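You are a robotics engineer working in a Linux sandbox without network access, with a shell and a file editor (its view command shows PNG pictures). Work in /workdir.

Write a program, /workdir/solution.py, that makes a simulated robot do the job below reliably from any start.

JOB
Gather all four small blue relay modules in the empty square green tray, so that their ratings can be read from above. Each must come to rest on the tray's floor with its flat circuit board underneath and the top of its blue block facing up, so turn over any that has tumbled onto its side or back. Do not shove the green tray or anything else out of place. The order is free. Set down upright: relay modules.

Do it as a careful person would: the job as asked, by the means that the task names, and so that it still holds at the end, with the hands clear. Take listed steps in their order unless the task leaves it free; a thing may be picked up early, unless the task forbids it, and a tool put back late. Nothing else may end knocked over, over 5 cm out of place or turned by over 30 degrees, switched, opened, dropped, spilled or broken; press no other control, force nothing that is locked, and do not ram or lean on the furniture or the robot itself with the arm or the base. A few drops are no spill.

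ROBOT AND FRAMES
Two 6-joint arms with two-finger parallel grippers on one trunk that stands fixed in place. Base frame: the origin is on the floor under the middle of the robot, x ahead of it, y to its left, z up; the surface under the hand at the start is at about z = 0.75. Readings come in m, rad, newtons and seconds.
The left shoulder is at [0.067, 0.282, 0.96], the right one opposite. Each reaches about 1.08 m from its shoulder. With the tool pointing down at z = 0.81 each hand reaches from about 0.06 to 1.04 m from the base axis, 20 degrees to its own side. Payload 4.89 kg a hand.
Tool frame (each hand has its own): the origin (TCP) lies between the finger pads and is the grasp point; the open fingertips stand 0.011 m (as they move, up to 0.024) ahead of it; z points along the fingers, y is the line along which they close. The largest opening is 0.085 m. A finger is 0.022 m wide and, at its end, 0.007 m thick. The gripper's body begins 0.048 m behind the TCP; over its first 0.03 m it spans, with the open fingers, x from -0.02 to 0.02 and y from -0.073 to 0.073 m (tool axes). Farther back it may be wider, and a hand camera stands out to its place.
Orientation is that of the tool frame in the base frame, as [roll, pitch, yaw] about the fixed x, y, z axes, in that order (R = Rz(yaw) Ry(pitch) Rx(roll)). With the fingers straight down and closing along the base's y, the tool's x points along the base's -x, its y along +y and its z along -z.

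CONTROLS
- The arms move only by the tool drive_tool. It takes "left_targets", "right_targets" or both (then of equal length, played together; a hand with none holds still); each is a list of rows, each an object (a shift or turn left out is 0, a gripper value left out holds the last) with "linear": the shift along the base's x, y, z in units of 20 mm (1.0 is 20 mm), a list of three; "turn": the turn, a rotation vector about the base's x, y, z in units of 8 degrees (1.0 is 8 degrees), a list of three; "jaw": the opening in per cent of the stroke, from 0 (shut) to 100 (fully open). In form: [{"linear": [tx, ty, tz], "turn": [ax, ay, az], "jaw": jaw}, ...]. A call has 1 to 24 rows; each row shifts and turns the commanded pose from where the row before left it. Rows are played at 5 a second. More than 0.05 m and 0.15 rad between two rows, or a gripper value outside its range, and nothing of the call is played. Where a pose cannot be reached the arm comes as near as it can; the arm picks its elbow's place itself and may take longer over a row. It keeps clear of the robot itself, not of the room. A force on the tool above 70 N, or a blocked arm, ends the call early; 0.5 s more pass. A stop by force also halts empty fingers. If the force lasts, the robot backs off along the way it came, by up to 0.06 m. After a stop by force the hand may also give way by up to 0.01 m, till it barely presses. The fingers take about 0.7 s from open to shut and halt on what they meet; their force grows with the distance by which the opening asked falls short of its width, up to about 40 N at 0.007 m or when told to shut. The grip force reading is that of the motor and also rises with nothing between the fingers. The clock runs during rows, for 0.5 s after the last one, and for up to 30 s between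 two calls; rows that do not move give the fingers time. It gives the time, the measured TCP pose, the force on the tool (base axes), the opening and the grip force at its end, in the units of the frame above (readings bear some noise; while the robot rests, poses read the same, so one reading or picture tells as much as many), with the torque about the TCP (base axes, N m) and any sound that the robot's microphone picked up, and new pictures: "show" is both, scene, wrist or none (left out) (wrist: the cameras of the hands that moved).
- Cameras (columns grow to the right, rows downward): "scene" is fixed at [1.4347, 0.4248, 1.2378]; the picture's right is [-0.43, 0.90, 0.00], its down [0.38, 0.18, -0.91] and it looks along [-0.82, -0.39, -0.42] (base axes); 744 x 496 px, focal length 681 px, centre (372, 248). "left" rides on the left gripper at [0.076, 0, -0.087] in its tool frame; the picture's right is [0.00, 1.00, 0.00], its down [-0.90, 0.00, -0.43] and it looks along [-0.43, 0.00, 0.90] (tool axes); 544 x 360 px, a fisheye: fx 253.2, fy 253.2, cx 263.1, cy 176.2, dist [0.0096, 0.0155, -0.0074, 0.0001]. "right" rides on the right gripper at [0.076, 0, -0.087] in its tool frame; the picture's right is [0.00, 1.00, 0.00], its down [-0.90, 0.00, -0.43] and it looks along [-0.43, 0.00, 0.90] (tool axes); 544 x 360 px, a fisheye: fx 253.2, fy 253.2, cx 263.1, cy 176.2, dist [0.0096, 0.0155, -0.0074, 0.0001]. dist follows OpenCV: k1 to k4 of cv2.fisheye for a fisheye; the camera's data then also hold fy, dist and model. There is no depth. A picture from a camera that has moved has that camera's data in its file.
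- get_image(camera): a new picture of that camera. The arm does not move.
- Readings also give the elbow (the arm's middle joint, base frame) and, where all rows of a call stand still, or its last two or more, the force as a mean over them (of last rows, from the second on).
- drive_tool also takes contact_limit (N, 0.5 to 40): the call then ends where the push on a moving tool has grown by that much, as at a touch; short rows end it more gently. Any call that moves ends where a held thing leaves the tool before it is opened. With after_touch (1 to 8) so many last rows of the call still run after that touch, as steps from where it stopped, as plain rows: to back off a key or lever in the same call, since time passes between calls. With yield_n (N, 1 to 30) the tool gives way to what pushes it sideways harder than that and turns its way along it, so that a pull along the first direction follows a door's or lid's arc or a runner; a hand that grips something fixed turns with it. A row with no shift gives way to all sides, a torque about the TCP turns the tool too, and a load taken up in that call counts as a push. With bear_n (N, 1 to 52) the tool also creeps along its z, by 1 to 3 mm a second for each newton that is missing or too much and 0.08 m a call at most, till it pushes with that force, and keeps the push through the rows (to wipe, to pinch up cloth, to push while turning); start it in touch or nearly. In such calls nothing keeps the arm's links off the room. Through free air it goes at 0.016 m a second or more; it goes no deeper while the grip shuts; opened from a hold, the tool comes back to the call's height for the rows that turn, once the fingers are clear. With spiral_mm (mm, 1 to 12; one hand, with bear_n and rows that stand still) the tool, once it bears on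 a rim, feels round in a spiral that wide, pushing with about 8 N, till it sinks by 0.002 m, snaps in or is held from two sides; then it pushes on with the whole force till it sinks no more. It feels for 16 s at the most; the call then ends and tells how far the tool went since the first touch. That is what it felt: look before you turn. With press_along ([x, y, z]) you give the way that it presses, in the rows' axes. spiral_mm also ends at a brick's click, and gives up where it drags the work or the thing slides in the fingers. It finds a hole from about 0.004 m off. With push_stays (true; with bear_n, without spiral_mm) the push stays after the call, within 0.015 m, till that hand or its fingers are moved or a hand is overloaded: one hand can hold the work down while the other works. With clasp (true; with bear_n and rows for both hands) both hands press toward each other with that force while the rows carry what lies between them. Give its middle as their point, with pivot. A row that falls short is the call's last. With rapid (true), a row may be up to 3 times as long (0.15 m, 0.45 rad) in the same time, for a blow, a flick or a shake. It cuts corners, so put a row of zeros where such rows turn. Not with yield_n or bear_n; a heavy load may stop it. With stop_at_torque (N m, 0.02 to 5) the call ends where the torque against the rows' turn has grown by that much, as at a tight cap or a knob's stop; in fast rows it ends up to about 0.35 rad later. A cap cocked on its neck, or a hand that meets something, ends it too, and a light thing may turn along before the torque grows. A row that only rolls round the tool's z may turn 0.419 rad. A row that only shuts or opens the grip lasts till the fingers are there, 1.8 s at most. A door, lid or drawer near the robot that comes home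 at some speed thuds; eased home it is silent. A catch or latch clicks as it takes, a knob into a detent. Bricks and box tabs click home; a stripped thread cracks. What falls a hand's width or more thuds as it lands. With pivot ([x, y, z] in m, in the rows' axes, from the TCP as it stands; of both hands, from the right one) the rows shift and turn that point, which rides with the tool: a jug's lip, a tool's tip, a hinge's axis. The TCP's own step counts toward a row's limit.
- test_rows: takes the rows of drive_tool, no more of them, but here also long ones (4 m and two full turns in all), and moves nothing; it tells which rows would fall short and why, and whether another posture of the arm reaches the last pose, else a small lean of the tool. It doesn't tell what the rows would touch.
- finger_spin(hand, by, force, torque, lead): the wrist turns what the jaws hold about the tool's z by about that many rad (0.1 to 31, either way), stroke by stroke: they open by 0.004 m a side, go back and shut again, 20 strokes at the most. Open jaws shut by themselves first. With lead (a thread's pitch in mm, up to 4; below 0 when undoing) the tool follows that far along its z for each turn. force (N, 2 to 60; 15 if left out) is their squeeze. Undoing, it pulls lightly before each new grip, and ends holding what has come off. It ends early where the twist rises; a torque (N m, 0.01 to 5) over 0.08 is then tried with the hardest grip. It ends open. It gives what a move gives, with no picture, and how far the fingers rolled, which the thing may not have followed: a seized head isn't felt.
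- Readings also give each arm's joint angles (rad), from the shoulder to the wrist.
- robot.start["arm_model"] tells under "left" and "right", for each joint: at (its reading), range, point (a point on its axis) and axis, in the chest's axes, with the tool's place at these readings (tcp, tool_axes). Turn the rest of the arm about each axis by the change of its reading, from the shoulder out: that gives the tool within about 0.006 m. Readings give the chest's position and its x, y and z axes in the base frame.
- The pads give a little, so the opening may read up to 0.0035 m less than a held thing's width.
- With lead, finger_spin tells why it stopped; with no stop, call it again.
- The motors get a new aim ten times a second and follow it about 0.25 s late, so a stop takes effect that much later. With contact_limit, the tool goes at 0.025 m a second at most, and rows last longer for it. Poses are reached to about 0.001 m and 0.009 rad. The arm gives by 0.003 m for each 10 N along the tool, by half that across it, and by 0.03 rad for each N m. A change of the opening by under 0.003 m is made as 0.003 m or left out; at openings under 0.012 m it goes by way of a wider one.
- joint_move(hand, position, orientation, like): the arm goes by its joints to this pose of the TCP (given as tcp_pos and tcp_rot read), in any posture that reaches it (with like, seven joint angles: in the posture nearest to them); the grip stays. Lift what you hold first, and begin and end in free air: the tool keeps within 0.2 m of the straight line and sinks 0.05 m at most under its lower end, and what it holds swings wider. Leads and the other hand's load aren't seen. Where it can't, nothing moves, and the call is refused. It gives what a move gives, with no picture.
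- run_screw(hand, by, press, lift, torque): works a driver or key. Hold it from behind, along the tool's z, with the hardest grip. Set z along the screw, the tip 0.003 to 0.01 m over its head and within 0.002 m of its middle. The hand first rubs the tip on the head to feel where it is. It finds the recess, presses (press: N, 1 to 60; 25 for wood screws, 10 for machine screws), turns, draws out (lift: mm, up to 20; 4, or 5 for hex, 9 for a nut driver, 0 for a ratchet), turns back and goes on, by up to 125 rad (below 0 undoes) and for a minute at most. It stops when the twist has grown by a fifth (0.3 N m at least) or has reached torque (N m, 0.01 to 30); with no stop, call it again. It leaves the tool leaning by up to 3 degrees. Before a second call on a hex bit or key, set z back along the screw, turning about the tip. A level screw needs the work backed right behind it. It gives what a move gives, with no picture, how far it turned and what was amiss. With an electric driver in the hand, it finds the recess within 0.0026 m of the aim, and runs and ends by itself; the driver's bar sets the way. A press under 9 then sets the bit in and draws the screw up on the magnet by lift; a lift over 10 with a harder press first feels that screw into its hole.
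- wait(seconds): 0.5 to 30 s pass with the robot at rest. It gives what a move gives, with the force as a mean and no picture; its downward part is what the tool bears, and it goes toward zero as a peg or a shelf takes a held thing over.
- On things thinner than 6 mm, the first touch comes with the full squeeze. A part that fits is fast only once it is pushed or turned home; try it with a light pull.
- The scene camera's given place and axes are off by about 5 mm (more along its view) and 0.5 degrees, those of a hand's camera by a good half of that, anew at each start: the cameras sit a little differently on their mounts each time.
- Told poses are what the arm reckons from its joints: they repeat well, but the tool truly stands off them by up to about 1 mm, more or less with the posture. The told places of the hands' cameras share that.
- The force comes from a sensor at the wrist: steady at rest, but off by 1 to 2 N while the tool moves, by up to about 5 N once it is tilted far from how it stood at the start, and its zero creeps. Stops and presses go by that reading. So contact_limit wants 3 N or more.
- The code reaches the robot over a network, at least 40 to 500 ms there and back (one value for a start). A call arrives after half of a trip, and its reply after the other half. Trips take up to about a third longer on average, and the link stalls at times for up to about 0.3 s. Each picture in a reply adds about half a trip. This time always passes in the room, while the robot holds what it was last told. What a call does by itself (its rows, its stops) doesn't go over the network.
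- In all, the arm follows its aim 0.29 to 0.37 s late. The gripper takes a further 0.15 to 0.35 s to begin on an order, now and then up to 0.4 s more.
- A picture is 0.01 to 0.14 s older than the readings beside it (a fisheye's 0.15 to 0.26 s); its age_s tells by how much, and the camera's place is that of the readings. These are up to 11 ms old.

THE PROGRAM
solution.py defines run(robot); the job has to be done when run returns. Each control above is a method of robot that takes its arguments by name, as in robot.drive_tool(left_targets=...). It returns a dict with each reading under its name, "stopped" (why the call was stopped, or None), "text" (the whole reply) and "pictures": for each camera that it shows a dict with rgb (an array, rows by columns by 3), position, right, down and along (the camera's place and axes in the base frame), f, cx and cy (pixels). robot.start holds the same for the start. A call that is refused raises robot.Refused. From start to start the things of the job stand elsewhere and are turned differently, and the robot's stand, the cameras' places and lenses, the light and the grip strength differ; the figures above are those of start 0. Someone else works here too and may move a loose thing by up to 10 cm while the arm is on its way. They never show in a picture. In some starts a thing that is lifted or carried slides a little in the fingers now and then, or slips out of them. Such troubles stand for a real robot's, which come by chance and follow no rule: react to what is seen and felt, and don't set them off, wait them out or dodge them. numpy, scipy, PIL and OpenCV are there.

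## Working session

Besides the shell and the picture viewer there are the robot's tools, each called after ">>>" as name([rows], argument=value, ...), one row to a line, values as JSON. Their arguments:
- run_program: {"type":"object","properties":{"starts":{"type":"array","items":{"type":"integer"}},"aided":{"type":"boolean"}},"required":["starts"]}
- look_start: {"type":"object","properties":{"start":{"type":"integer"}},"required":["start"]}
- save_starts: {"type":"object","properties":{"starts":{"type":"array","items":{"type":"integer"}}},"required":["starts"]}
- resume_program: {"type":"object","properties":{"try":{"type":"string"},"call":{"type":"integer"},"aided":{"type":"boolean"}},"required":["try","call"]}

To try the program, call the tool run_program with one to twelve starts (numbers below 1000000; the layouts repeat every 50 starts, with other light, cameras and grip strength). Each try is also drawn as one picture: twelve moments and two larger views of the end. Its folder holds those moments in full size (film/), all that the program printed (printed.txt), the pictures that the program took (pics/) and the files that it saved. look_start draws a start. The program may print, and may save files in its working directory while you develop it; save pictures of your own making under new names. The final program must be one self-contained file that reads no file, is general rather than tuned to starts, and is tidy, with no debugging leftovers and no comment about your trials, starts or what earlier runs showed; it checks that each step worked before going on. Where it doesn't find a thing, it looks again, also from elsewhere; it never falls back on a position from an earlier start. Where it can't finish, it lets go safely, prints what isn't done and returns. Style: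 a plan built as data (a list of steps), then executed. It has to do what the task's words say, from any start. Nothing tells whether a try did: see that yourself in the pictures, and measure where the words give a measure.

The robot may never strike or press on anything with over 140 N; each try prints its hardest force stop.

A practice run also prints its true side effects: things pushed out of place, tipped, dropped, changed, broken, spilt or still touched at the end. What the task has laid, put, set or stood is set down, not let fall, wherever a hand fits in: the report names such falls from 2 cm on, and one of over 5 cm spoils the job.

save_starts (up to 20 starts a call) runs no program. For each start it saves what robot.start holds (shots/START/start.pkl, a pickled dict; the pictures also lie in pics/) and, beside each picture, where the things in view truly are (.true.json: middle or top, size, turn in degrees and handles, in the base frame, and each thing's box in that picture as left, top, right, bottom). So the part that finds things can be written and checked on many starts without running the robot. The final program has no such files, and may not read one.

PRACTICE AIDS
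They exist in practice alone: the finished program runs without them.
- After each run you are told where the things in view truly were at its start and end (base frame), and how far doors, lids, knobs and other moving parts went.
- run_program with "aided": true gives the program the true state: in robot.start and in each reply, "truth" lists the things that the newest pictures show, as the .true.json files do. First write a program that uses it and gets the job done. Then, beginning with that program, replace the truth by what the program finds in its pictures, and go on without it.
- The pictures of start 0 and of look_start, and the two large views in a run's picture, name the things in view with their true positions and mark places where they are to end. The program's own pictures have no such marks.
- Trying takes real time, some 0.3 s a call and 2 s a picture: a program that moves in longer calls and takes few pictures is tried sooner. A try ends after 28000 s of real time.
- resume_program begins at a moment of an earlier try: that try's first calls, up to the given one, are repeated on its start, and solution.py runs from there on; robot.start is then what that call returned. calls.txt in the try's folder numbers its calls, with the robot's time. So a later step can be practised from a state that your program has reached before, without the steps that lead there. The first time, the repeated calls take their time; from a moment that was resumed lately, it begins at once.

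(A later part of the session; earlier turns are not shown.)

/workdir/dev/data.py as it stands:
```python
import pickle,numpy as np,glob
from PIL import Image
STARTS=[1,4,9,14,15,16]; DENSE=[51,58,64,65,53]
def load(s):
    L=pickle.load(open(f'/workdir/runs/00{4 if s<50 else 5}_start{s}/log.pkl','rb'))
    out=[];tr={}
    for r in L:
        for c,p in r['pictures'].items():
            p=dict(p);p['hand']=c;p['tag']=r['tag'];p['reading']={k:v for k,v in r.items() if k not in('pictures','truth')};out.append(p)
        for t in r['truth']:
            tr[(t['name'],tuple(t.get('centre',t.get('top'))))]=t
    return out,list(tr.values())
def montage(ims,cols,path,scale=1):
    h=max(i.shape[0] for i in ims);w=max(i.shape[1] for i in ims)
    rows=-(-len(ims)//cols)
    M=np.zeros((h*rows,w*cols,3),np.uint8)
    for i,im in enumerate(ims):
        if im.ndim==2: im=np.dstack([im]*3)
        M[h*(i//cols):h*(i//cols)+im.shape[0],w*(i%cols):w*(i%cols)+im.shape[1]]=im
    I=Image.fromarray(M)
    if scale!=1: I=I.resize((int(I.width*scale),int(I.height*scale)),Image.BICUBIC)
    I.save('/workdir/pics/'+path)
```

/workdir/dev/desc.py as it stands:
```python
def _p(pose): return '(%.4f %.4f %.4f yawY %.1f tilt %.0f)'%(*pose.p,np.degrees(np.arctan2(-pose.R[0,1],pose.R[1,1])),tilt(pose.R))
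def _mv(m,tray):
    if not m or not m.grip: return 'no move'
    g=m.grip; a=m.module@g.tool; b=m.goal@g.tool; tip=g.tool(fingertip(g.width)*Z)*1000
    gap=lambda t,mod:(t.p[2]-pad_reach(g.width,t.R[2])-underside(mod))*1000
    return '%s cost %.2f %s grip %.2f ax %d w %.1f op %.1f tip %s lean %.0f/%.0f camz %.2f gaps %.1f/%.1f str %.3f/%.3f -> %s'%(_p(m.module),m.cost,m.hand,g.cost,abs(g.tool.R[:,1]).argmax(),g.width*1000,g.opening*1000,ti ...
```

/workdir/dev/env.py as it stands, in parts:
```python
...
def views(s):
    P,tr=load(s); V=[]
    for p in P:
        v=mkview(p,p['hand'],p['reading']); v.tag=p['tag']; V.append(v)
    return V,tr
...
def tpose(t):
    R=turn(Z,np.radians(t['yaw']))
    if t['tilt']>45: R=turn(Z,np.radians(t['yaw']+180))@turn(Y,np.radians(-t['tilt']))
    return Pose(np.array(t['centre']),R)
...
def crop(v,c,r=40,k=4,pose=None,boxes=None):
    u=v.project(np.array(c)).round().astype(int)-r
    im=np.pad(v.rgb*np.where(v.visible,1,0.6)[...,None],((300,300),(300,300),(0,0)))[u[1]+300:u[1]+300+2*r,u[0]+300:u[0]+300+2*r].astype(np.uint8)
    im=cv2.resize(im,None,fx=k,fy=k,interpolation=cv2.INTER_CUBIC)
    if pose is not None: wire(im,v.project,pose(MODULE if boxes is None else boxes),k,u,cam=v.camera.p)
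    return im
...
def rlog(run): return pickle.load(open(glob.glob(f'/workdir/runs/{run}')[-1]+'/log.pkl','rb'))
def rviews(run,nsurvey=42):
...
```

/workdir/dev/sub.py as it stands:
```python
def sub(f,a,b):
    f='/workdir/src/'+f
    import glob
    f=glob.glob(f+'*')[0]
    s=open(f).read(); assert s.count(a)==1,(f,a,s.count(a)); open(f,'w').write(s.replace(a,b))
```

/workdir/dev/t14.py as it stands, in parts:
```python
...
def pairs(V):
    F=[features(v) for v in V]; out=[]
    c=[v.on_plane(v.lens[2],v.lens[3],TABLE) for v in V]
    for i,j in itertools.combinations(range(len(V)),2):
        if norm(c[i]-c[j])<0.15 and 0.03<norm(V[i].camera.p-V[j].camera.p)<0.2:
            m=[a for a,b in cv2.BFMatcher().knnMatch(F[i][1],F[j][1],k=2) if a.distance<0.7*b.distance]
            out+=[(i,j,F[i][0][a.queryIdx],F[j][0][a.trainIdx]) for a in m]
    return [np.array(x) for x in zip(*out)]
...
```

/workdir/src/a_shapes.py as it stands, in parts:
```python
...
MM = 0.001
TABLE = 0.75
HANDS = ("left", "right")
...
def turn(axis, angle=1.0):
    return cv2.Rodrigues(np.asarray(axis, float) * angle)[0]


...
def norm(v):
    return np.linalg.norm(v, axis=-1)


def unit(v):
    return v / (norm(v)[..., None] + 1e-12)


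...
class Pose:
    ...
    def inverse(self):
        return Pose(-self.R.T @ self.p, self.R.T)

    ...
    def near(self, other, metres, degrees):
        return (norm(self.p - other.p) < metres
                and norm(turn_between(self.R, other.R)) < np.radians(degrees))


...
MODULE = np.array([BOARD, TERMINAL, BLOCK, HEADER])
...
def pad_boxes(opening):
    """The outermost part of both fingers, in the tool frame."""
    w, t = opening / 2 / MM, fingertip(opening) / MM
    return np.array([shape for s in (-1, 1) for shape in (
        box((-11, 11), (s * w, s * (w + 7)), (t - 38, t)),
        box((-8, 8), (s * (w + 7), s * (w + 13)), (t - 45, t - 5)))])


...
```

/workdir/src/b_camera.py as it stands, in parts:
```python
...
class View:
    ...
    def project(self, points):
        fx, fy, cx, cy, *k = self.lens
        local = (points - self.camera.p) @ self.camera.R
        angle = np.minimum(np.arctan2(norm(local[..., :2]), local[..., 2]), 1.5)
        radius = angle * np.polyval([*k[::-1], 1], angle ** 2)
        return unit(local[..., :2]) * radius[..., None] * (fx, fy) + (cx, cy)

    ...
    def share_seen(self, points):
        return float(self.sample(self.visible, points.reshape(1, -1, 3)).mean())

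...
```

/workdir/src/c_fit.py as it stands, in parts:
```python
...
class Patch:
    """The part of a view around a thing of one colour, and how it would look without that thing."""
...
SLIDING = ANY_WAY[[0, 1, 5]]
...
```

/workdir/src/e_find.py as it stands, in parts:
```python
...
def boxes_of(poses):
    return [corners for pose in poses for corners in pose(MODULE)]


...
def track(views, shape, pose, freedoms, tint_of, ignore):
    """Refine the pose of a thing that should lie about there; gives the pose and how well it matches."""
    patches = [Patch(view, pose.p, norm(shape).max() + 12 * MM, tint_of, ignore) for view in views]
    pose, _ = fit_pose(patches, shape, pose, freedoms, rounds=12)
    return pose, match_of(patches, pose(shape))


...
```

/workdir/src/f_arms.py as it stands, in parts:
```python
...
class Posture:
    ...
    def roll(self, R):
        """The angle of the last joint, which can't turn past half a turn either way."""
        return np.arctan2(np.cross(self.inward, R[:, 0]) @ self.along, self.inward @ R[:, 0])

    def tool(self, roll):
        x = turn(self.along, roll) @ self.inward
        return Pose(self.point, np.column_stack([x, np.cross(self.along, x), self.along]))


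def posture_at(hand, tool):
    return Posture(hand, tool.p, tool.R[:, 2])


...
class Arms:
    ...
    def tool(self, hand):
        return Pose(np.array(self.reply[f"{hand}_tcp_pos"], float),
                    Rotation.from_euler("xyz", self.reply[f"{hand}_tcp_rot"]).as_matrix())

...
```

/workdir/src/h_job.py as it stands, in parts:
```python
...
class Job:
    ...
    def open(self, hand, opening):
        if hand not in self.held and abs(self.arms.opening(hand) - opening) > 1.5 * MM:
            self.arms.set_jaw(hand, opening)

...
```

```bash
cd /workdir/dev && cat > t15.py <<'E'
from t14 import *
import os
def rays(px,lens,y):
    fx,fy,cx,cy,*k=lens
    flat=(px-(cx+y[1],cy+y[2]))/(fx*(1+y[0]))
    k=np.array(k)+[y[3],0,0,0]
    an=np.linspace(0,1.5,1500)
    a=np.interp(norm(flat),an*np.polyval([*k[::-1],1],an**2),an)
    return np.c_[unit(flat)*np.sin(a)[:,None],np.cos(a)]
def solve2(D,free):
    I,J,A,B,R,P,C,lens=D
    def geo(x):
        Q=R@turn(x[3:6])@C; E=P+R@x[:3]
        a=np.einsum('nij,nj->ni',Q[I],rays(A,lens,x[6:])); b=np.einsum('nij,nj->ni',Q[J],rays(B,lens,x[6:]))
        return E[I],E[J],a,b
    def full(y):
        x=np.zeros(10); x[free]=y; return x
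    def res(y):
        x=full(y)
        e,f,a,b=geo(x)
        base=unit(f-e); n=np.cross(a,b)
        return np.r_[(n*base).sum(1)/np.hypot(norm(np.cross(base,a)),norm(np.cross(base,b)))*253*1.41, x[:3]/0.01]
    x=np.zeros(len(free))
    for s in (5,1,0.3):
        r=least_squares(res,x,loss='cauchy',f_scale=s,x_scale='jac'); x=r.x
    x=full(x)
    e,f,a,b=geo(x); n=np.cross(a,b); t=(np.cross(f-e,b)*n).sum(1)/(n*n).sum(1); pts=e+a*t[:,None]
    ok=abs(r.fun[:-3])<0.6
    z=pts[ok,2]-TABLE
    same=np.einsum('nij,nij->n',R[I],R[J])>2.9
    return x,np.median(abs(r.fun[:-3][same])),np.median(abs(r.fun[:-3][~same])),ok.mean(),np.histogram(z*1000,np.arange(-12,13,2))[0]
def dataset(run,h):
    f=f'/tmp/ba_{run}_{h}.pkl'
    if os.path.exists(f): return pickle.load(open(f,'rb'))
    V,tr=rviews(run)
    W=[v for v in V if v.hand==h]
    U=[]
    for v in W:
        if v.opening>0.08 and not any(v.tool.near(u.tool,0.015,10) for u in U): U.append(v)
    I,J,A,B=pairs(U)
    px=lambda I,A:np.array([U[i].project(U[i].camera.p+U[i].tool.R@a) for i,a in zip(I,A)])
    D=(I,J,px(I,A),px(J,B),np.array([v.told.R@(U[0].told.R.T@U[0].tool.R) for v in U]),np.array([v.told.p for v in U]),U[0].tool.R.T@U[0].told.R,U[0].lens)
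    pickle.dump(D,open(f,'wb')); return D
if __name__=='__main__':
  for run in sys.argv[1:]:
    for h in HANDS:
        D=dataset(run,h); print(run,h,D[-1])
        for free in ([0,1,3,4,5],[0,1,3,4,5,6],[0,1,3,4,5,6,7,8],[0,1,3,4,5,6,7,8,9]):
            x,m1,m2,ok,hz=solve2(D,free)
            print('  ',(x[:3]*1000).round(1),np.degrees(x[3:6]).round(2),x[6:].round(4),'med %.2f %.2f ok %.2f'%(m1,m2,ok),hz)
E
export OMP_NUM_THREADS=1; python t15.py 007_start0 007_start51 >/tmp/o1 & python t15.py 007_start64 007_start15; wait; cat /tmp/o1; cat ../runs/007_start0/pics/*left.json | head -40
```

```text
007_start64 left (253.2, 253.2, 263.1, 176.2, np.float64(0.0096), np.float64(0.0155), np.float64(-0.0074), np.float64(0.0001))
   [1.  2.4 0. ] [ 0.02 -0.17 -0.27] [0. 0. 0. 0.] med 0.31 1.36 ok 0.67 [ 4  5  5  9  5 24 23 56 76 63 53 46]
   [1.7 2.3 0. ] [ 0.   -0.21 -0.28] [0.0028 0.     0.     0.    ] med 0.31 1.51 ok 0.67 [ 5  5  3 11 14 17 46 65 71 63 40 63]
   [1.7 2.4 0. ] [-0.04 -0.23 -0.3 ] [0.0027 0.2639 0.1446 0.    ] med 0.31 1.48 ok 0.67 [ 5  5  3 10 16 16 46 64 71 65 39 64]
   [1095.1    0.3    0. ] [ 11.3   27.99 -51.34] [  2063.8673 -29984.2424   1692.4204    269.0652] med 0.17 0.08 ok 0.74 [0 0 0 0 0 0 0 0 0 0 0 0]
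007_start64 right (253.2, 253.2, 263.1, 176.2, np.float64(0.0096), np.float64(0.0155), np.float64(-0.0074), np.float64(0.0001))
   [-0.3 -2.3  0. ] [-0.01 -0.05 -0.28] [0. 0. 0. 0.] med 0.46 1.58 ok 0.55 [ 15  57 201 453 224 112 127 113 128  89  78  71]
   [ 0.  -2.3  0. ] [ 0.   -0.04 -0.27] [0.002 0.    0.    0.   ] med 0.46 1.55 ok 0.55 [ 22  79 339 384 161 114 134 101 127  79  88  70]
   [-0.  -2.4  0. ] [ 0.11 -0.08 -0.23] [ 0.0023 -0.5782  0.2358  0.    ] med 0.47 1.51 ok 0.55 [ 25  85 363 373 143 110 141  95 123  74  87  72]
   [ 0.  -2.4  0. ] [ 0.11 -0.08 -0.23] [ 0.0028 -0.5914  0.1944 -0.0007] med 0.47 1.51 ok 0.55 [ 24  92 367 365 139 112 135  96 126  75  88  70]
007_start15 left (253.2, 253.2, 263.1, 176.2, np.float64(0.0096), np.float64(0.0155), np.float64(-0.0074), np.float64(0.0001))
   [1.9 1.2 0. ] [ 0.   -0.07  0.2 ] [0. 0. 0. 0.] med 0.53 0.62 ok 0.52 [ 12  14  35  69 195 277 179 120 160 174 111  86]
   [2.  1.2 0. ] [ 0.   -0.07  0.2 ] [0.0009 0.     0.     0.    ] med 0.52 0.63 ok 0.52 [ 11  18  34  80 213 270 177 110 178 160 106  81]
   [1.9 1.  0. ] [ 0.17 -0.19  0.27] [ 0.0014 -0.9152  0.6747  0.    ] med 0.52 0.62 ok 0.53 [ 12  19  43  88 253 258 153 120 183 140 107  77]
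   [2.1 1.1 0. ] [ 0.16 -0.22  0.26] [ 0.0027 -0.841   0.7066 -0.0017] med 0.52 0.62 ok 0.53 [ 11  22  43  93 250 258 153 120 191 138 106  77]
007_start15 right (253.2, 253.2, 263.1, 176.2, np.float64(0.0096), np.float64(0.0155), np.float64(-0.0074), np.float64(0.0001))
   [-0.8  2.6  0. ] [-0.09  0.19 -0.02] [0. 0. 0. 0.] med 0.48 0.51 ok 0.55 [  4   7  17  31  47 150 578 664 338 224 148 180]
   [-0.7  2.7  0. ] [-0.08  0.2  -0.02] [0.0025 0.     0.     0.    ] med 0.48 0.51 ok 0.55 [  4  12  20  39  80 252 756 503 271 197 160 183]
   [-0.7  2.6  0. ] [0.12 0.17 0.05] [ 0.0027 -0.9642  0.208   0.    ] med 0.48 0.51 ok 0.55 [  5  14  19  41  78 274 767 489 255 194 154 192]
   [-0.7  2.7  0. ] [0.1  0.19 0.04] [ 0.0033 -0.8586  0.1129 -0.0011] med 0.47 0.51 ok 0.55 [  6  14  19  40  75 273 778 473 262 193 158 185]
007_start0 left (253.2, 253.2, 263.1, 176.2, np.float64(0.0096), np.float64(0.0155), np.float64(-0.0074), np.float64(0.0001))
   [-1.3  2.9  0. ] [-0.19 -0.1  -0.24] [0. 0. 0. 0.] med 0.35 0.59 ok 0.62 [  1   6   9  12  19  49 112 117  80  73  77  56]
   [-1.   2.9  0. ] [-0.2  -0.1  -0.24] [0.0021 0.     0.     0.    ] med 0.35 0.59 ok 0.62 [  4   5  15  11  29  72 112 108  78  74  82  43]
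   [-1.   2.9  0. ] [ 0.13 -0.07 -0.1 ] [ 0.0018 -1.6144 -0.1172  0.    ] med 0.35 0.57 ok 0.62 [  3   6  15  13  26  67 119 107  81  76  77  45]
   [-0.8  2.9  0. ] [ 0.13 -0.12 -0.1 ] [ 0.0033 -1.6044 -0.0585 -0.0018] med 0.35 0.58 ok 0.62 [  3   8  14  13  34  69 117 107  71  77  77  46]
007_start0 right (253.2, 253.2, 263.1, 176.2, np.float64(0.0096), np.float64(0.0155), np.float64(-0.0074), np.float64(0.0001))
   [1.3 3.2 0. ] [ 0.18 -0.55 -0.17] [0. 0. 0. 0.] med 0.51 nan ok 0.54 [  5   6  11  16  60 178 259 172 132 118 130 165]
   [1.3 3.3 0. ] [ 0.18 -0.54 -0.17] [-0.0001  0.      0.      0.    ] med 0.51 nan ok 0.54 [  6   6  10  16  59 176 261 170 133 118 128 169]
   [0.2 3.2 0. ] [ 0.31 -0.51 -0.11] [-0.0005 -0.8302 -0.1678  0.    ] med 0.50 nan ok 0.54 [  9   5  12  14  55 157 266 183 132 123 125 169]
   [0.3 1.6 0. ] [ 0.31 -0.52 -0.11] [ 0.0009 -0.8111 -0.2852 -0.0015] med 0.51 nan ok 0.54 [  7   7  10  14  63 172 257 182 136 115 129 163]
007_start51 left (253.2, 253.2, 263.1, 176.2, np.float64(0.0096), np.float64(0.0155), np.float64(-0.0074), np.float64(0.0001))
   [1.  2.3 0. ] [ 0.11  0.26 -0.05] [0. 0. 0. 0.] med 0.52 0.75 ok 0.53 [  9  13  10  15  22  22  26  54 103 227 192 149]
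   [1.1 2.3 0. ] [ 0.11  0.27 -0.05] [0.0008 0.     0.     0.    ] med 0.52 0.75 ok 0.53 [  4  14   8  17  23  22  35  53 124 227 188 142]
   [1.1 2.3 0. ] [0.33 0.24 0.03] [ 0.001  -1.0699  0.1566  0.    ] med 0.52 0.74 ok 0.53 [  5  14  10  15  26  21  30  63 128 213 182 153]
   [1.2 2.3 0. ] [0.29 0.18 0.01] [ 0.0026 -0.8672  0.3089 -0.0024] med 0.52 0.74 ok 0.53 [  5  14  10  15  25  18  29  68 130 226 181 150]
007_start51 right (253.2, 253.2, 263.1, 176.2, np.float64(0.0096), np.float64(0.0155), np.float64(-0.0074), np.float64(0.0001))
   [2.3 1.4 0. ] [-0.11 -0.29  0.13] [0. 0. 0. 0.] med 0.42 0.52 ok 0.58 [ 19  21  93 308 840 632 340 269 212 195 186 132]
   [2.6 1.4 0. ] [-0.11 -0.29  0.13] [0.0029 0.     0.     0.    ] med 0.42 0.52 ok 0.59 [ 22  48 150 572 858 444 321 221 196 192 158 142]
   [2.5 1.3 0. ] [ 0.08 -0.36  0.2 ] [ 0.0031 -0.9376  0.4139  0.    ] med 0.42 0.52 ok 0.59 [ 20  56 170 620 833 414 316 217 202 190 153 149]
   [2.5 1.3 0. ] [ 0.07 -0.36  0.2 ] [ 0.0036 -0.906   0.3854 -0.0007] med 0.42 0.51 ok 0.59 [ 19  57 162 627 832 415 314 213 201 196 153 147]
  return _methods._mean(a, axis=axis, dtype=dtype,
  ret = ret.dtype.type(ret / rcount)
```

```bash
cd /workdir/dev && cat > t16.py <<'E'
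from env import *
ims=[]
for run in ('007_start0','007_start51','007_start64','007_start15'):
    V,tr=rviews(run)
    L=rlog(run)
    for h in HANDS:
        W=[v for v in V[:42] if v.hand==h]
        v=copy.copy(W[0]); v.rgb=np.percentile([w.rgb for w in W],85,axis=0).astype(np.float32); v.visible=np.ones_like(v.visible)
        for s in (-1,1): ims.append(crop(v,v.tool(np.array([5,46*s,-2])*MM),45,4,v.tool,pad_boxes(v.opening)))
        out=[]
        for v in V:
            if v.hand==h and 0.012<v.opening<0.017 and v.truth:
                ts=[t for t in v.truth if t['name']=='relay module']
                if not ts: continue
                t=min(ts,key=lambda t:norm(v.tool.p-t['centre']))
                out.append((round(np.degrees(posture_at(h,v.tool).roll(v.tool.R))),round(float(v.tool.inverse()(np.array(t['centre']))[1]*1000),1)))
        print(run,h,sorted(set(out)))
montage(ims,4,'fing.png')
E
OMP_NUM_THREADS=1 python t16.py
```

```text
007_start0 left [(-92, -0.4), (-92, -0.2), (-92, 0.3), (-85, -0.2), (-85, -0.1), (-84, -0.5), (-84, -0.1), (-64, -0.1), (-60, -0.4), (-60, -0.3), (-60, 0.0), (-59, -0.5), (-57, 0.2), (-57, 0.3), (-39, -0.7), (84, -0.1), (85, -0.2), (85, 0.2), (92, -0.3), (92, -0.0), (92, 0.2), (92, 0.3), (124, -0.5), (124, 0.3), (124, 0.5)]
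007_start0 right [(-92, -0.3), (-92, -0.2), (-92, -0.1), (-92, -0.0), (-92, 0.1), (-92, 0.4), (-91, -0.6), (-91, -0.5), (-91, -0.4), (-91, -0.3), (-91, -0.2), (-91, -0.1), (-91, 0.0), (-91, 0.1), (-91, 0.3), (-91, 0.4), (-86, -0.7), (-86, -0.5), (-86, -0.4), (-86, -0.3), (-86, -0.1), (-86, 0.0), (-86, 0.1), (-86, 0.2), (-86, 0.3), (-86, 0.4), (-85, -0.6), (-85, -0.4), (-85, -0.3), (-85, 0.0), (-85, 0.1), (-37, -0.2), (-11, -0.3), (-10, -1.3), (-10, -1.2), (-10, -1.0), (-10, -0.9), (-10, -0.6), (-10, -0.5), (-10, -0.3), (-10, -0.2)]
007_start51 left [(-92, -0.9), (-92, -0.8), (-92, -0.4), (-92, -0.2), (-91, -0.3), (-91, 0.2), (-86, -0.3), (-86, -0.2), (-85, -1.0), (-85, -0.4), (-85, -0.0), (-84, 0.1), (-78, -0.5), (-62, -0.4), (-62, -0.3), (-61, -0.6), (-61, -0.1), (-61, 0.2), (31, 0.7), (84, 0.8)]
007_start51 right [(-92, 0.2), (-91, -0.6), (-91, -0.2), (-91, 0.1), (-91, 0.3), (-86, -0.1), (-86, 0.1), (-86, 0.2), (-86, 0.3), (-86, 0.4), (-17, 0.2), (-17, 0.6), (-16, -0.1), (-14, 0.1), (-14, 0.3), (-14, 0.4), (-14, 0.6), (-14, 0.7), (-14, 0.8), (-14, 0.9), (-13, -0.1), (-13, 0.3), (-12, -0.1), (72, -0.1)]
007_start64 left [(-92, -0.3), (-92, -0.1), (-92, 0.0), (-92, 0.2), (-91, -0.0), (-91, 0.1), (-86, -0.0), (-85, -0.2), (-85, -0.1), (-85, 0.0), (-69, -0.3), (-69, 0.0), (-68, 0.1), (-64, -0.3), (-64, 0.4), (-63, 0.6), (15, 0.6), (85, -0.3), (85, -0.2), (85, 0.0), (85, 0.1), (85, 0.2), (85, 0.4), (85, 0.7), (86, -0.1), (91, -0.3), (91, -0.0), (92, -0.1), (92, -0.0), (92, 0.2), (92, 0.3), (92, 0.4), (92, 0.7), (129, 0.2), (129, 0.4), (132, 0.5), (133, -0.2), (134, -0.2), (135, -0.2), (135, 0.2), (135, 0.5), (136, 0.1)]
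007_start64 right [(-92, 0.1), (-92, 0.3), (-86, 0.5), (-85, 0.4), (-39, -0.1), (-17, 0.0), (-16, 0.7), (-14, -0.1), (-14, 0.1), (-14, 0.2), (-14, 0.3), (-14, 0.5), (-13, 0.1), (-13, 0.2), (-13, 0.5), (-13, 0.7), (1, 0.6), (5, -0.3), (5, -0.2), (5, 0.3), (5, 0.5), (5, 0.6)]
007_start15 left [(-57, -0.1), (-56, -0.2), (-56, 0.5), (-55, 0.4), (-12, 0.9), (38, 0.3), (63, -0.1)]
007_start15 right [(-92, -0.5), (-91, -0.3), (-91, -0.0), (-86, -0.3), (-86, -0.2), (-86, 0.0), (-86, 0.4), (-37, -0.1), (-10, 0.9), (-9, -0.3), (-9, -0.2), (-9, -0.1), (-9, 0.0), (-9, 0.1), (-9, 0.2), (-9, 0.3), (-8, -0.4), (-8, -0.0), (-8, 0.1), (-8, 0.2), (116, -0.5)]
```

View /workdir/pics/fing.png

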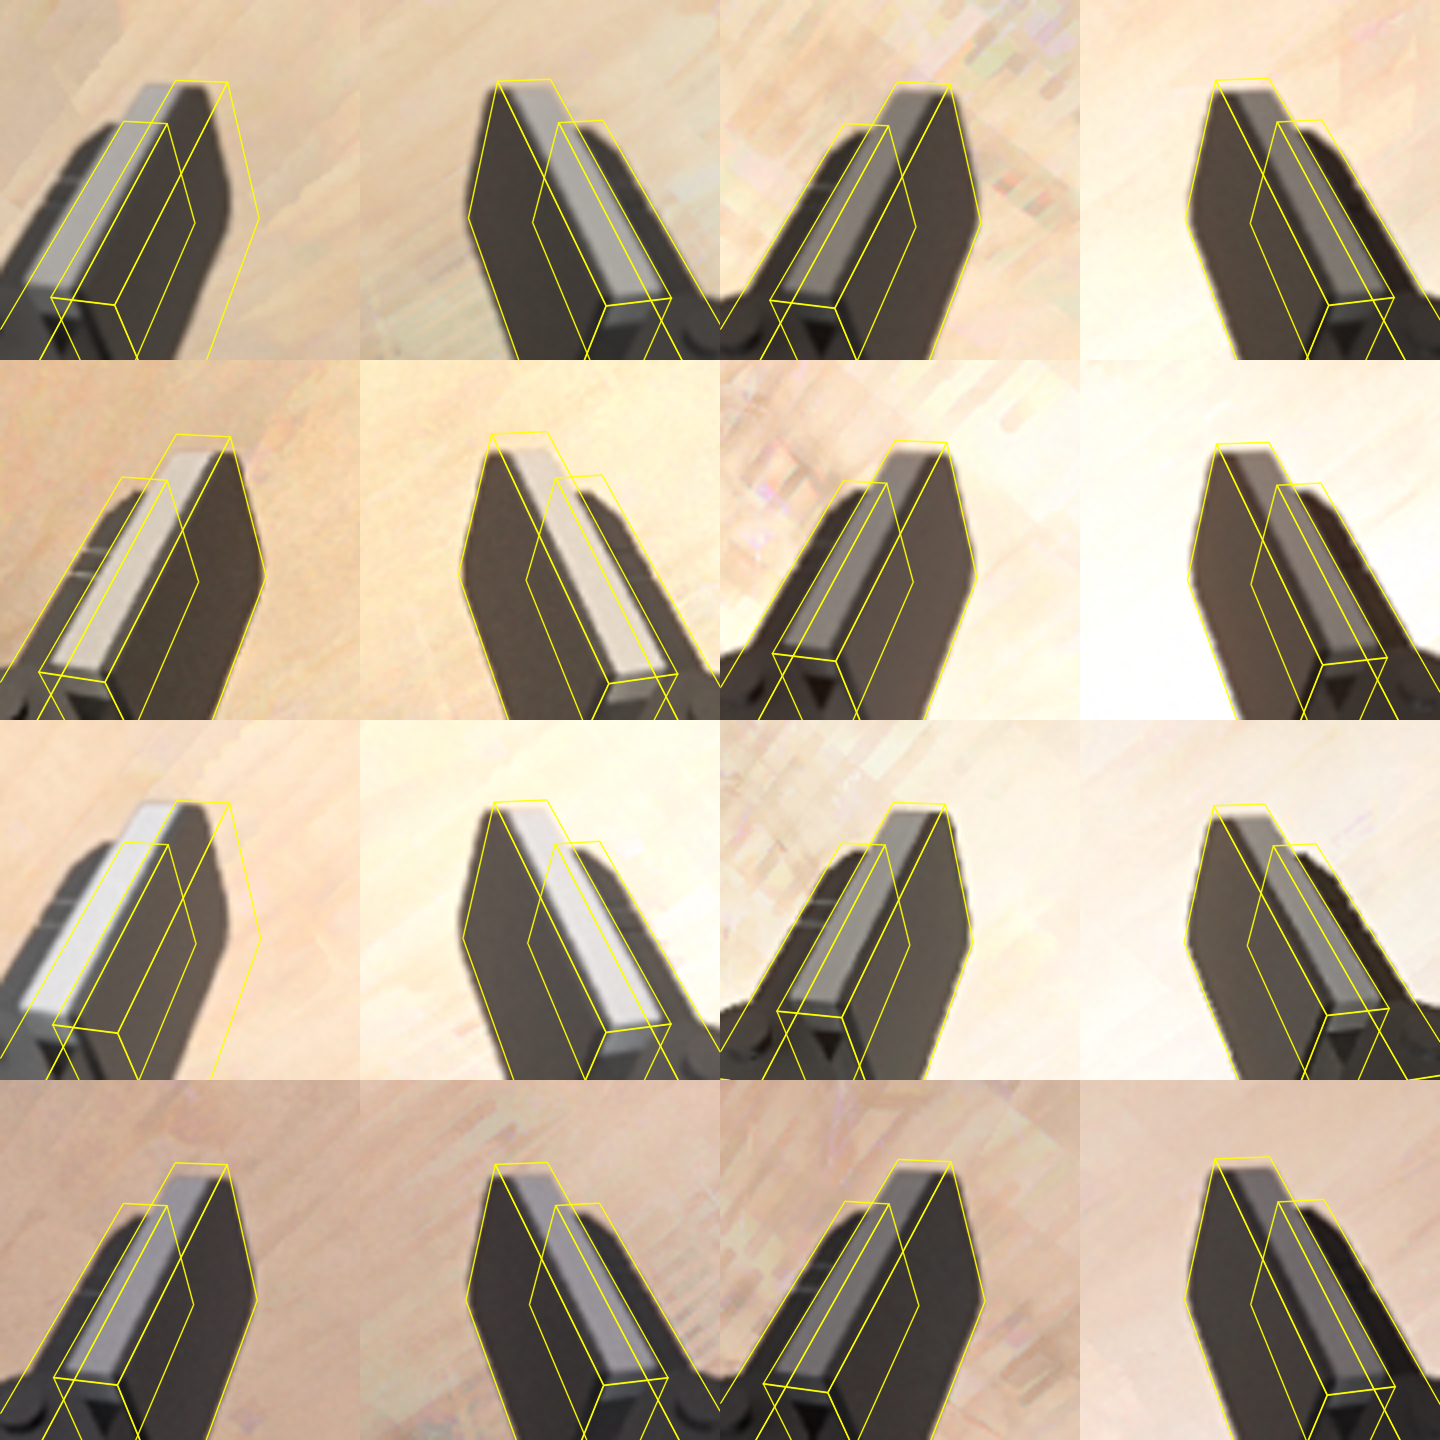

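```bash
cd /workdir/dev && python - <<'E'
from sub import sub
sub('c_','''    """How far a hand's camera sits off its told place, from where its open fingers show."""
    view = copy.copy(views[0])
    view.rgb = np.percentile([v.rgb for v in views], 85, axis=0).astype(np.float32)
    view.visible = np.ones_like(view.visible)
    pads = pad_boxes(view.opening) - MM * X  # their rounded edge shows a little short
    fingers = view.tool
    for _ in range(3):
        tips = fingers(np.array([[11, -46, 6], [11, 46, 6]]) * MM)
        patches = [Patch(view, tip, 7 * MM, darkness) for tip in tips]
''','''    """How far a hand's camera sits off its told place, from the far corners of its open, dark pads."""
    view = copy.copy(views[0])
    view.rgb = np.percentile([v.rgb for v in views], 85, axis=0).astype(np.float32)
    view.visible = np.ones_like(view.visible)
    pads, fingers = pad_boxes(view.opening)[::2], view.tool
    for _ in range(4):
        patches = [Patch(view, fingers(corner), 5 * MM, darkness) for corner in (pads[0, 3], pads[1, 1])]
''')
E
cat > t17.py <<'E'
from env import *
ims=[]
for run in sys.argv[1:]:
    V,tr=rviews(run)
    for h in HANDS:
        W=[v for v in V[:42] if v.hand==h]
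        v=copy.copy(W[0]); v.rgb=np.percentile([w.rgb for w in W],85,axis=0).astype(np.float32); v.visible=np.ones_like(v.visible)
        for s in (-1,1): ims.append(crop(v,v.tool(np.array([0,44*s,5])*MM),32,4,v.tool,pad_boxes(v.opening)[::2]))
        E={'near':[],'look':[],'survey':[]}; seen=[]
        for v in V:
            if v.hand!=h or not v.truth or any(v.tool.near(u,0.004,3) for u in seen): continue
            seen.append(v.tool)
            ts=[t for t in v.truth if t['name']=='relay module']
            for t in ts:
                p=tpose(t); d=norm(p.p-v.camera.p)
                if t['tilt']>2 or p.p[2]>0.765 or v.share_seen(p(MODULE))<0.8 or unit(p.p-v.camera.p)@v.camera.R[:,2]<0.85: continue
                q,m=track([v],MODULE,p,SLIDING,blueness,boxes_of([tpose(o) for o in ts if o is not t]))
                if m>0.8: E['near' if d<0.19 else 'look' if d<0.3 else 'survey'].append(v.tool.R.T@(q.p-p.p)*1000)
        print(run,h,(W[0].tool.R.T@(W[0].camera.p-W[0].told.p)*1000).round(1),*['%s %d %s sd %s;'%(k,len(e),np.median(e,0)[:2].round(1),np.std(e,0)[:2].round(1)) for k,e in E.items() if e])
montage(ims,8,'fing%s.png'%sys.argv[1][-1],0.8)
E
export OMP_NUM_THREADS=1; python t17.py 007_start0 007_start51 006_start59 >/tmp/o1 & python t17.py 007_start64 007_start15 006_start110 006_start66; wait; cat /tmp/o1
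```

```text
007_start64 left [-1.8  2.7  3.3] near 7 [-2.5  1.5] sd [0.4 1.6]; look 18 [-0.7  0.3] sd [0.9 1.7]; survey 1 [ 1.3 -2. ] sd [0. 0.];
007_start64 right [ 0.4 -2.9 -6. ] near 14 [-0.2  0.8] sd [0.3 0.3]; look 11 [-0.3 -0.9] sd [0.4 0.8]; survey 4 [-0.5 -0.8] sd [0.4 0.4];
007_start15 left [ 2.9  1.  -2.8] near 5 [-1.3 -0.4] sd [1.2 0.5]; look 35 [1.9 0.4] sd [1.7 0.6]; survey 12 [-1.  -0.4] sd [1.4 0.8];
007_start15 right [-1.5  1.9  1.8] near 6 [-0.7 -0.5] sd [0.2 0.2]; look 15 [-1.5 -0.4] sd [0.5 1.1]; survey 3 [-1.2 -0.2] sd [0.1 0.1];
006_start110 left [ 2.7 -0.1 -1.5] survey 5 [2.8 0.6] sd [0.5 0.7];
006_start110 right [-0.5  2.2 -0.2] survey 6 [-1.7 -1.6] sd [0.5 0.3];
006_start66 left [ 1.3  3.3 -4.2] survey 20 [-0.  0.] sd [0.6 0.4];
006_start66 right [ 3.8 -0.8 -5.1] survey 5 [-0.8 -0.6] sd [0.5 0.5];
007_start0 left [-1.9  2.6  1. ] near 5 [-1.3 -1.1] sd [0.3 0.3]; look 24 [-0.1 -1.5] sd [0.7 0.7]; survey 12 [-0.2 -1.3] sd [0.5 0.4];
007_start0 right [-1.   1.6 -1.2] near 5 [-1.4  1.5] sd [0.3 0.3]; look 20 [0.2 1.6] sd [0.4 0.6]; survey 7 [1.9 0.6] sd [1.  0.5];
007_start51 left [0.6 1.2 6.1] near 6 [-2.2 -0.4] sd [0.5 0.5]; look 21 [-1.6 -0.7] sd [0.7 0.9]; survey 17 [-2.3 -0.3] sd [0.5 0.8];
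007_start51 right [ 0.6  1.7 -3.1] near 20 [-1.7 -0.7] sd [0.4 0.5]; look 15 [ 0.7 -0.2] sd [0.7 0.4]; survey 4 [ 0.7 -0.9] sd [0.5 0.1];
006_start59 left [ 0.7  0.5 -0.7] survey 9 [ 0.2 -1.7] sd [0.8 0.9];
006_start59 right [ 1.3 -1.7  3. ] survey 11 [-0.5 -2.8] sd [0.3 0.8];
```

View /workdir/pics/fing0.png

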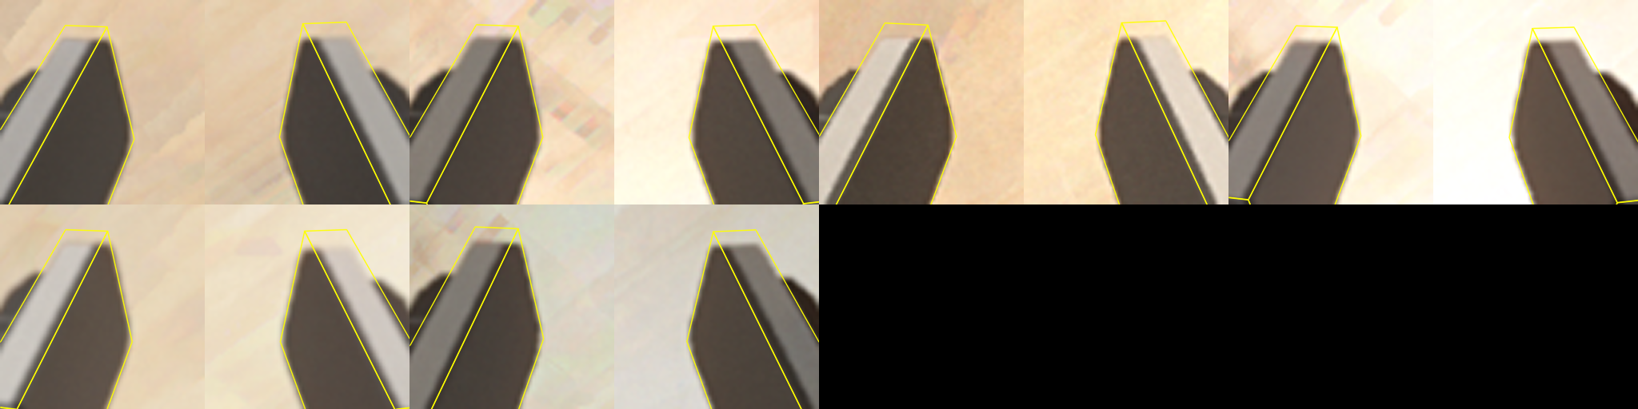

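```bash
cd /workdir/dev && python - <<'E'
from sub import sub
sub('c_','''    pads, fingers = pad_boxes(view.opening)[::2], view.tool
''','''    pads = pad_boxes(view.opening)[::2] + 1.3 * MM * X  # their rounded edge shows a little short
    fingers = view.tool
''')
E
cd ..; for s in 0 51 64 15; do echo == $s; grep -E "MOVE|slipped|release|close " runs/007_start$s/notes.txt | awk '{ if ($3=="MOVE") m=$0; else { if ($3=="close") print m; print } }' | cut -c1-235 | sed -E 's/ F \[.*//; s/ camz [-0-9.]+//; s/ str [0-9./]+//'; done
```

```text
== 0
 120   143 MOVE (0.5480 -0.0100 0.7613 yawY 99.5 tilt 0) cost 0.66 left grip 0.02 ax 0 w 15.0 op 30.0 tip [ 0.   3.  -2.5] lean 0/0 gaps 6.2/6.2 -> (-0.0180 -0.0222 0.0107 yawY 180.0 tilt 0)
 129   165 close left tcp [ 0.5409 -0.01    0.7834] w 15.6
 164   203 release left tcp [0.6617 0.1122 0.7857] w 21.2
 193   237 MOVE (0.8285 0.4093 0.7608 yawY 163.2 tilt 0) cost 0.75 left grip 0.02 ax 0 w 15.0 op 30.0 tip [ 0.   3.  -2.5] lean 0/0 gaps 6.2/6.2 -> (-0.0180 -0.0222 0.0107 yawY 180.0 tilt 0)
 202   257 close left tcp [0.8266 0.4061 0.783 ] w 15.2
 294   357 release left tcp [0.639  0.1381 0.7868] w 21.2
 326   400 MOVE (0.8398 -0.2479 0.7617 yawY -51.0 tilt 0) cost 3.89 right grip 0.33 ax 0 w 15.0 op 30.0 tip [ 0.  -1.2 -3.1] lean 5/5 gaps 4.6/4.6 -> (-0.0180 0.0242 0.0107 yawY -0.0 tilt 0)
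 335   420 close right tcp [ 0.8388 -0.2473  0.7826] w 15.2
 641   798 release right tcp [0.6676 0.1679 0.7827] w 21.2
== 51
  99   146 MOVE (0.7022 0.2625 0.7587 yawY 166.4 tilt 0) cost 0.73 left grip 0.02 ax 0 w 15.0 op 30.0 tip [ 0.   3.  -2.5] lean 0/0 gaps 6.2/6.2 -> (-0.0180 -0.0222 0.0107 yawY 180.0 tilt 0)
 108   174 close left tcp [0.7026 0.2626 0.7809] w 15.3
 163   248 release left tcp [0.6759 0.105  0.7842] w 21.6
 194   294 MOVE (0.6632 -0.0655 0.7587 yawY 30.8 tilt 0) cost 0.96 left grip 0.19 ax 0 w 15.0 op 30.0 tip [ 0.  -1.9 -3.3] lean 5/5 gaps 4.4/4.4 -> (0.0180 0.0222 0.0107 yawY 180.0 tilt 0)
 203   322 close left tcp [ 0.6625 -0.0683  0.7797] w 15.3
 209   332 !! carry: the module slipped out of the fingers
 408   635 MOVE (0.6921 0.1060 0.7614 yawY 154.8 tilt 0) cost 9.25 left grip 0.16 ax 1 w 30.3 op 45.3 tip [ 1.5 -2.7 -3.5] lean 0/0 gaps 5.2/5.2 -> (0.7350 0.2200 0.7587 yawY 180.0 tilt 0)
 417   664 close left tcp [0.6938 0.1092 0.7816] w 30.9
 439   696 release left tcp [0.7341 0.2228 0.7803] w 36.9
 454   716 MOVE (0.7358 0.2217 0.7587 yawY 179.9 tilt 0) cost 0.77 left grip 0.02 ax 0 w 15.0 op 30.0 tip [ 0.   3.  -2.5] lean 0/0 gaps 6.2/6.2 -> (0.0180 -0.0222 0.0107 yawY 0.0 tilt 0)
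 463   744 close left tcp [0.734  0.2151 0.7811] w 15.3
 498   796 release left tcp [0.7053 0.0829 0.7828] w 21.6
 542   876 MOVE (0.6409 -0.0384 0.7581 yawY -24.2 tilt 94) cost 16.00 right grip 5.26 ax 1 w 30.3 op 45.3 tip [ 4.3 -2.7 -0.7] lean 57/37 gaps 3.2/1.3 -> (0.5250 -0.1700 0.7587 yawY -150.0 tilt 0)
 552   907 close right tcp [ 0.6227 -0.034   0.7754] w 30.9
 574   941 release right tcp [ 0.4981 -0.1825  0.7762] w 36.9
 589   961 MOVE (0.5164 -0.1763 0.7587 yawY -149.5 tilt 0) cost 2.47 right grip 0.02 ax 0 w 15.0 op 30.0 tip [ 0.   3.  -2.5] lean 0/0 gaps 6.2/6.2 -> (-0.0180 0.0222 0.0107 yawY 0.0 tilt 0)
 598   988 close right tcp [ 0.5189 -0.1793  0.7808] w 15.6
 779  1242 !! carry: the module slipped out of the fingers
== 64
  98   127 MOVE (0.3820 -0.0968 0.7587 yawY -62.8 tilt 0) cost 0.58 right grip 0.02 ax 0 w 15.0 op 30.0 tip [ 0.   3.  -2.5] lean 0/0 gaps 6.2/6.2 -> (-0.0180 -0.0222 0.0107 yawY -0.0 tilt 0)
 107   150 close right tcp [ 0.3834 -0.0956  0.781 ] w 15.2
 142   193 release right tcp [0.6734 0.1046 0.7828] w 21.5
 173   244 MOVE (1.0420 0.3266 0.7623 yawY -101.6 tilt 0) cost 1.86 left grip 0.35 ax 0 w 15.0 op 30.0 tip [ 0.   5.1 -0.1] lean 22/22 gaps 4.5/4.5 -> (-0.0180 0.0222 0.0107 yawY -0.0 tilt 0)
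 182   266 close left tcp [1.0358 0.3243 0.7854] w 15.5
 422   587 release left tcp [0.6909 0.0723 0.7887] w 20.8
 453   635 MOVE (0.8767 -0.2832 0.7617 yawY -51.0 tilt 0) cost 2.56 right grip 0.51 ax 0 w 15.0 op 30.0 tip [ 0.  -4.5 -4. ] lean 0/0 gaps 4.7/4.7 -> (-0.0180 0.0222 0.0107 yawY -0.0 tilt 0)
 462   655 close right tcp [ 0.8723 -0.2852  0.7821] w 15.5
 582   794 release right tcp [0.6982 0.1281 0.785 ] w 20.8
== 15
 100   140 MOVE (0.3092 -0.0257 0.7587 yawY -18.7 tilt 0) cost 0.59 left grip 0.02 ax 0 w 15.0 op 30.0 tip [ 0.   3.  -2.5] lean 0/0 gaps 6.2/6.2 -> (-0.0180 -0.0222 0.0107 yawY 180.0 tilt 0)
 109   165 close left tcp [ 0.3094 -0.0231  0.781 ] w 15.2
 115   173 !! carry: the module slipped out of the fingers
 142   214 MOVE (0.3733 0.0207 0.7587 yawY 15.2 tilt 0) cost 0.57 left grip 0.02 ax 0 w 15.0 op 30.0 tip [ 0.   3.  -2.5] lean 0/0 gaps 6.2/6.2 -> (-0.0180 -0.0222 0.0107 yawY 180.0 tilt 0)
 151   239 close left tcp [0.3724 0.0231 0.7811] w 15.2
 179   282 MOVE (0.3713 0.0147 0.7587 yawY 15.1 tilt 0) cost 0.57 left grip 0.02 ax 0 w 15.0 op 30.0 tip [ 0.   3.  -2.5] lean 0/0 gaps 6.2/6.2 -> (-0.0180 -0.0222 0.0107 yawY 180.0 tilt 0)
 188   307 close left tcp [0.3704 0.0177 0.7809] w 15.2
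 209   338 release left tcp [0.6052 0.1756 0.7863] w 21.2
 239   388 MOVE (0.8058 -0.2118 0.7616 yawY -50.9 tilt 0) cost 2.62 right grip 1.20 ax 0 w 15.0 op 30.0 tip [0.  1.7 0.2] lean 22/22 gaps 4.7/4.7 -> (0.0180 0.0222 0.0107 yawY 0.0 tilt 0)
 248   413 close right tcp [ 0.8014 -0.2174  0.7849] w 15.6
 253   419 !! carry: the module slipped out of the fingers
 284   474 MOVE (0.5707 0.0448 0.7581 yawY 40.8 tilt 94) cost 15.86 left grip 5.26 ax 1 w 30.3 op 45.3 tip [ 4.3 -2.7 -0.7] lean 57/37 gaps 3.2/1.3 -> (0.5250 -0.0350 0.7587 yawY 150.0 tilt 0)
 293   499 close left tcp [0.5602 0.0302 0.7759] w 30.8
 325   553 !! carry: the module slipped out of the fingers
 370   633 MOVE (0.5136 -0.0391 0.7581 yawY 71.2 tilt 94) cost 20.68 right grip 0.06 ax 2 w 16.0 op 31.0 tip [-0.3  3.   0.3] lean 6/6 gaps 5.8/5.8 -> (0.5250 -0.0350 0.7581 yawY 90.0 tilt 94)
 379   661 close right tcp [ 0.5075 -0.0421  0.7824] w 18.0
 385   669 !! carry: the module slipped out of the fingers
 411   707 MOVE (0.4448 -0.0786 0.7581 yawY 106.8 tilt 94) cost 17.10 right grip 5.11 ax 1 w 39.0 op 54.0 tip [ 0.4  0.  -0.6] lean 42/52 gaps 1.2/-0.5 -> (0.4500 -0.0950 0.7587 yawY -120.0 tilt 0)
 420   731 close right tcp [ 0.4482 -0.0896  0.7756] w 38.8
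 432   754 release right tcp [ 0.4417 -0.1103  0.7727] w 44.8
 449   775 MOVE (0.4482 -0.0989 0.7587 yawY -118.7 tilt 0) cost 0.64 left grip 0.02 ax 0 w 15.0 op 30.0 tip [ 0.   3.  -2.5] lean 0/0 gaps 6.2/6.2 -> (0.0180 0.0222 0.0107 yawY 0.0 tilt 0)
 460   809 close left tcp [ 0.451  -0.0986  0.781 ] w 15.6
 475   831 release left tcp [0.6606 0.181  0.7829] w 21.2
 507   884 MOVE (0.8118 -0.2102 0.7635 yawY -22.8 tilt 0) cost 9.26 right grip 4.43 ax 0 w 15.0 op 22.0 tip [  0.  -10.5  -4. ] lean 0/0 gaps 4.7/4.7 -> (0.0180 -0.0222 0.0107 yawY 180.0 tilt 0)
 517   914 close right tcp [ 0.806  -0.2215  0.7843] w 15.6
 655  1102 release right tcp [0.6378 0.1607 0.7829] w 21.6
```

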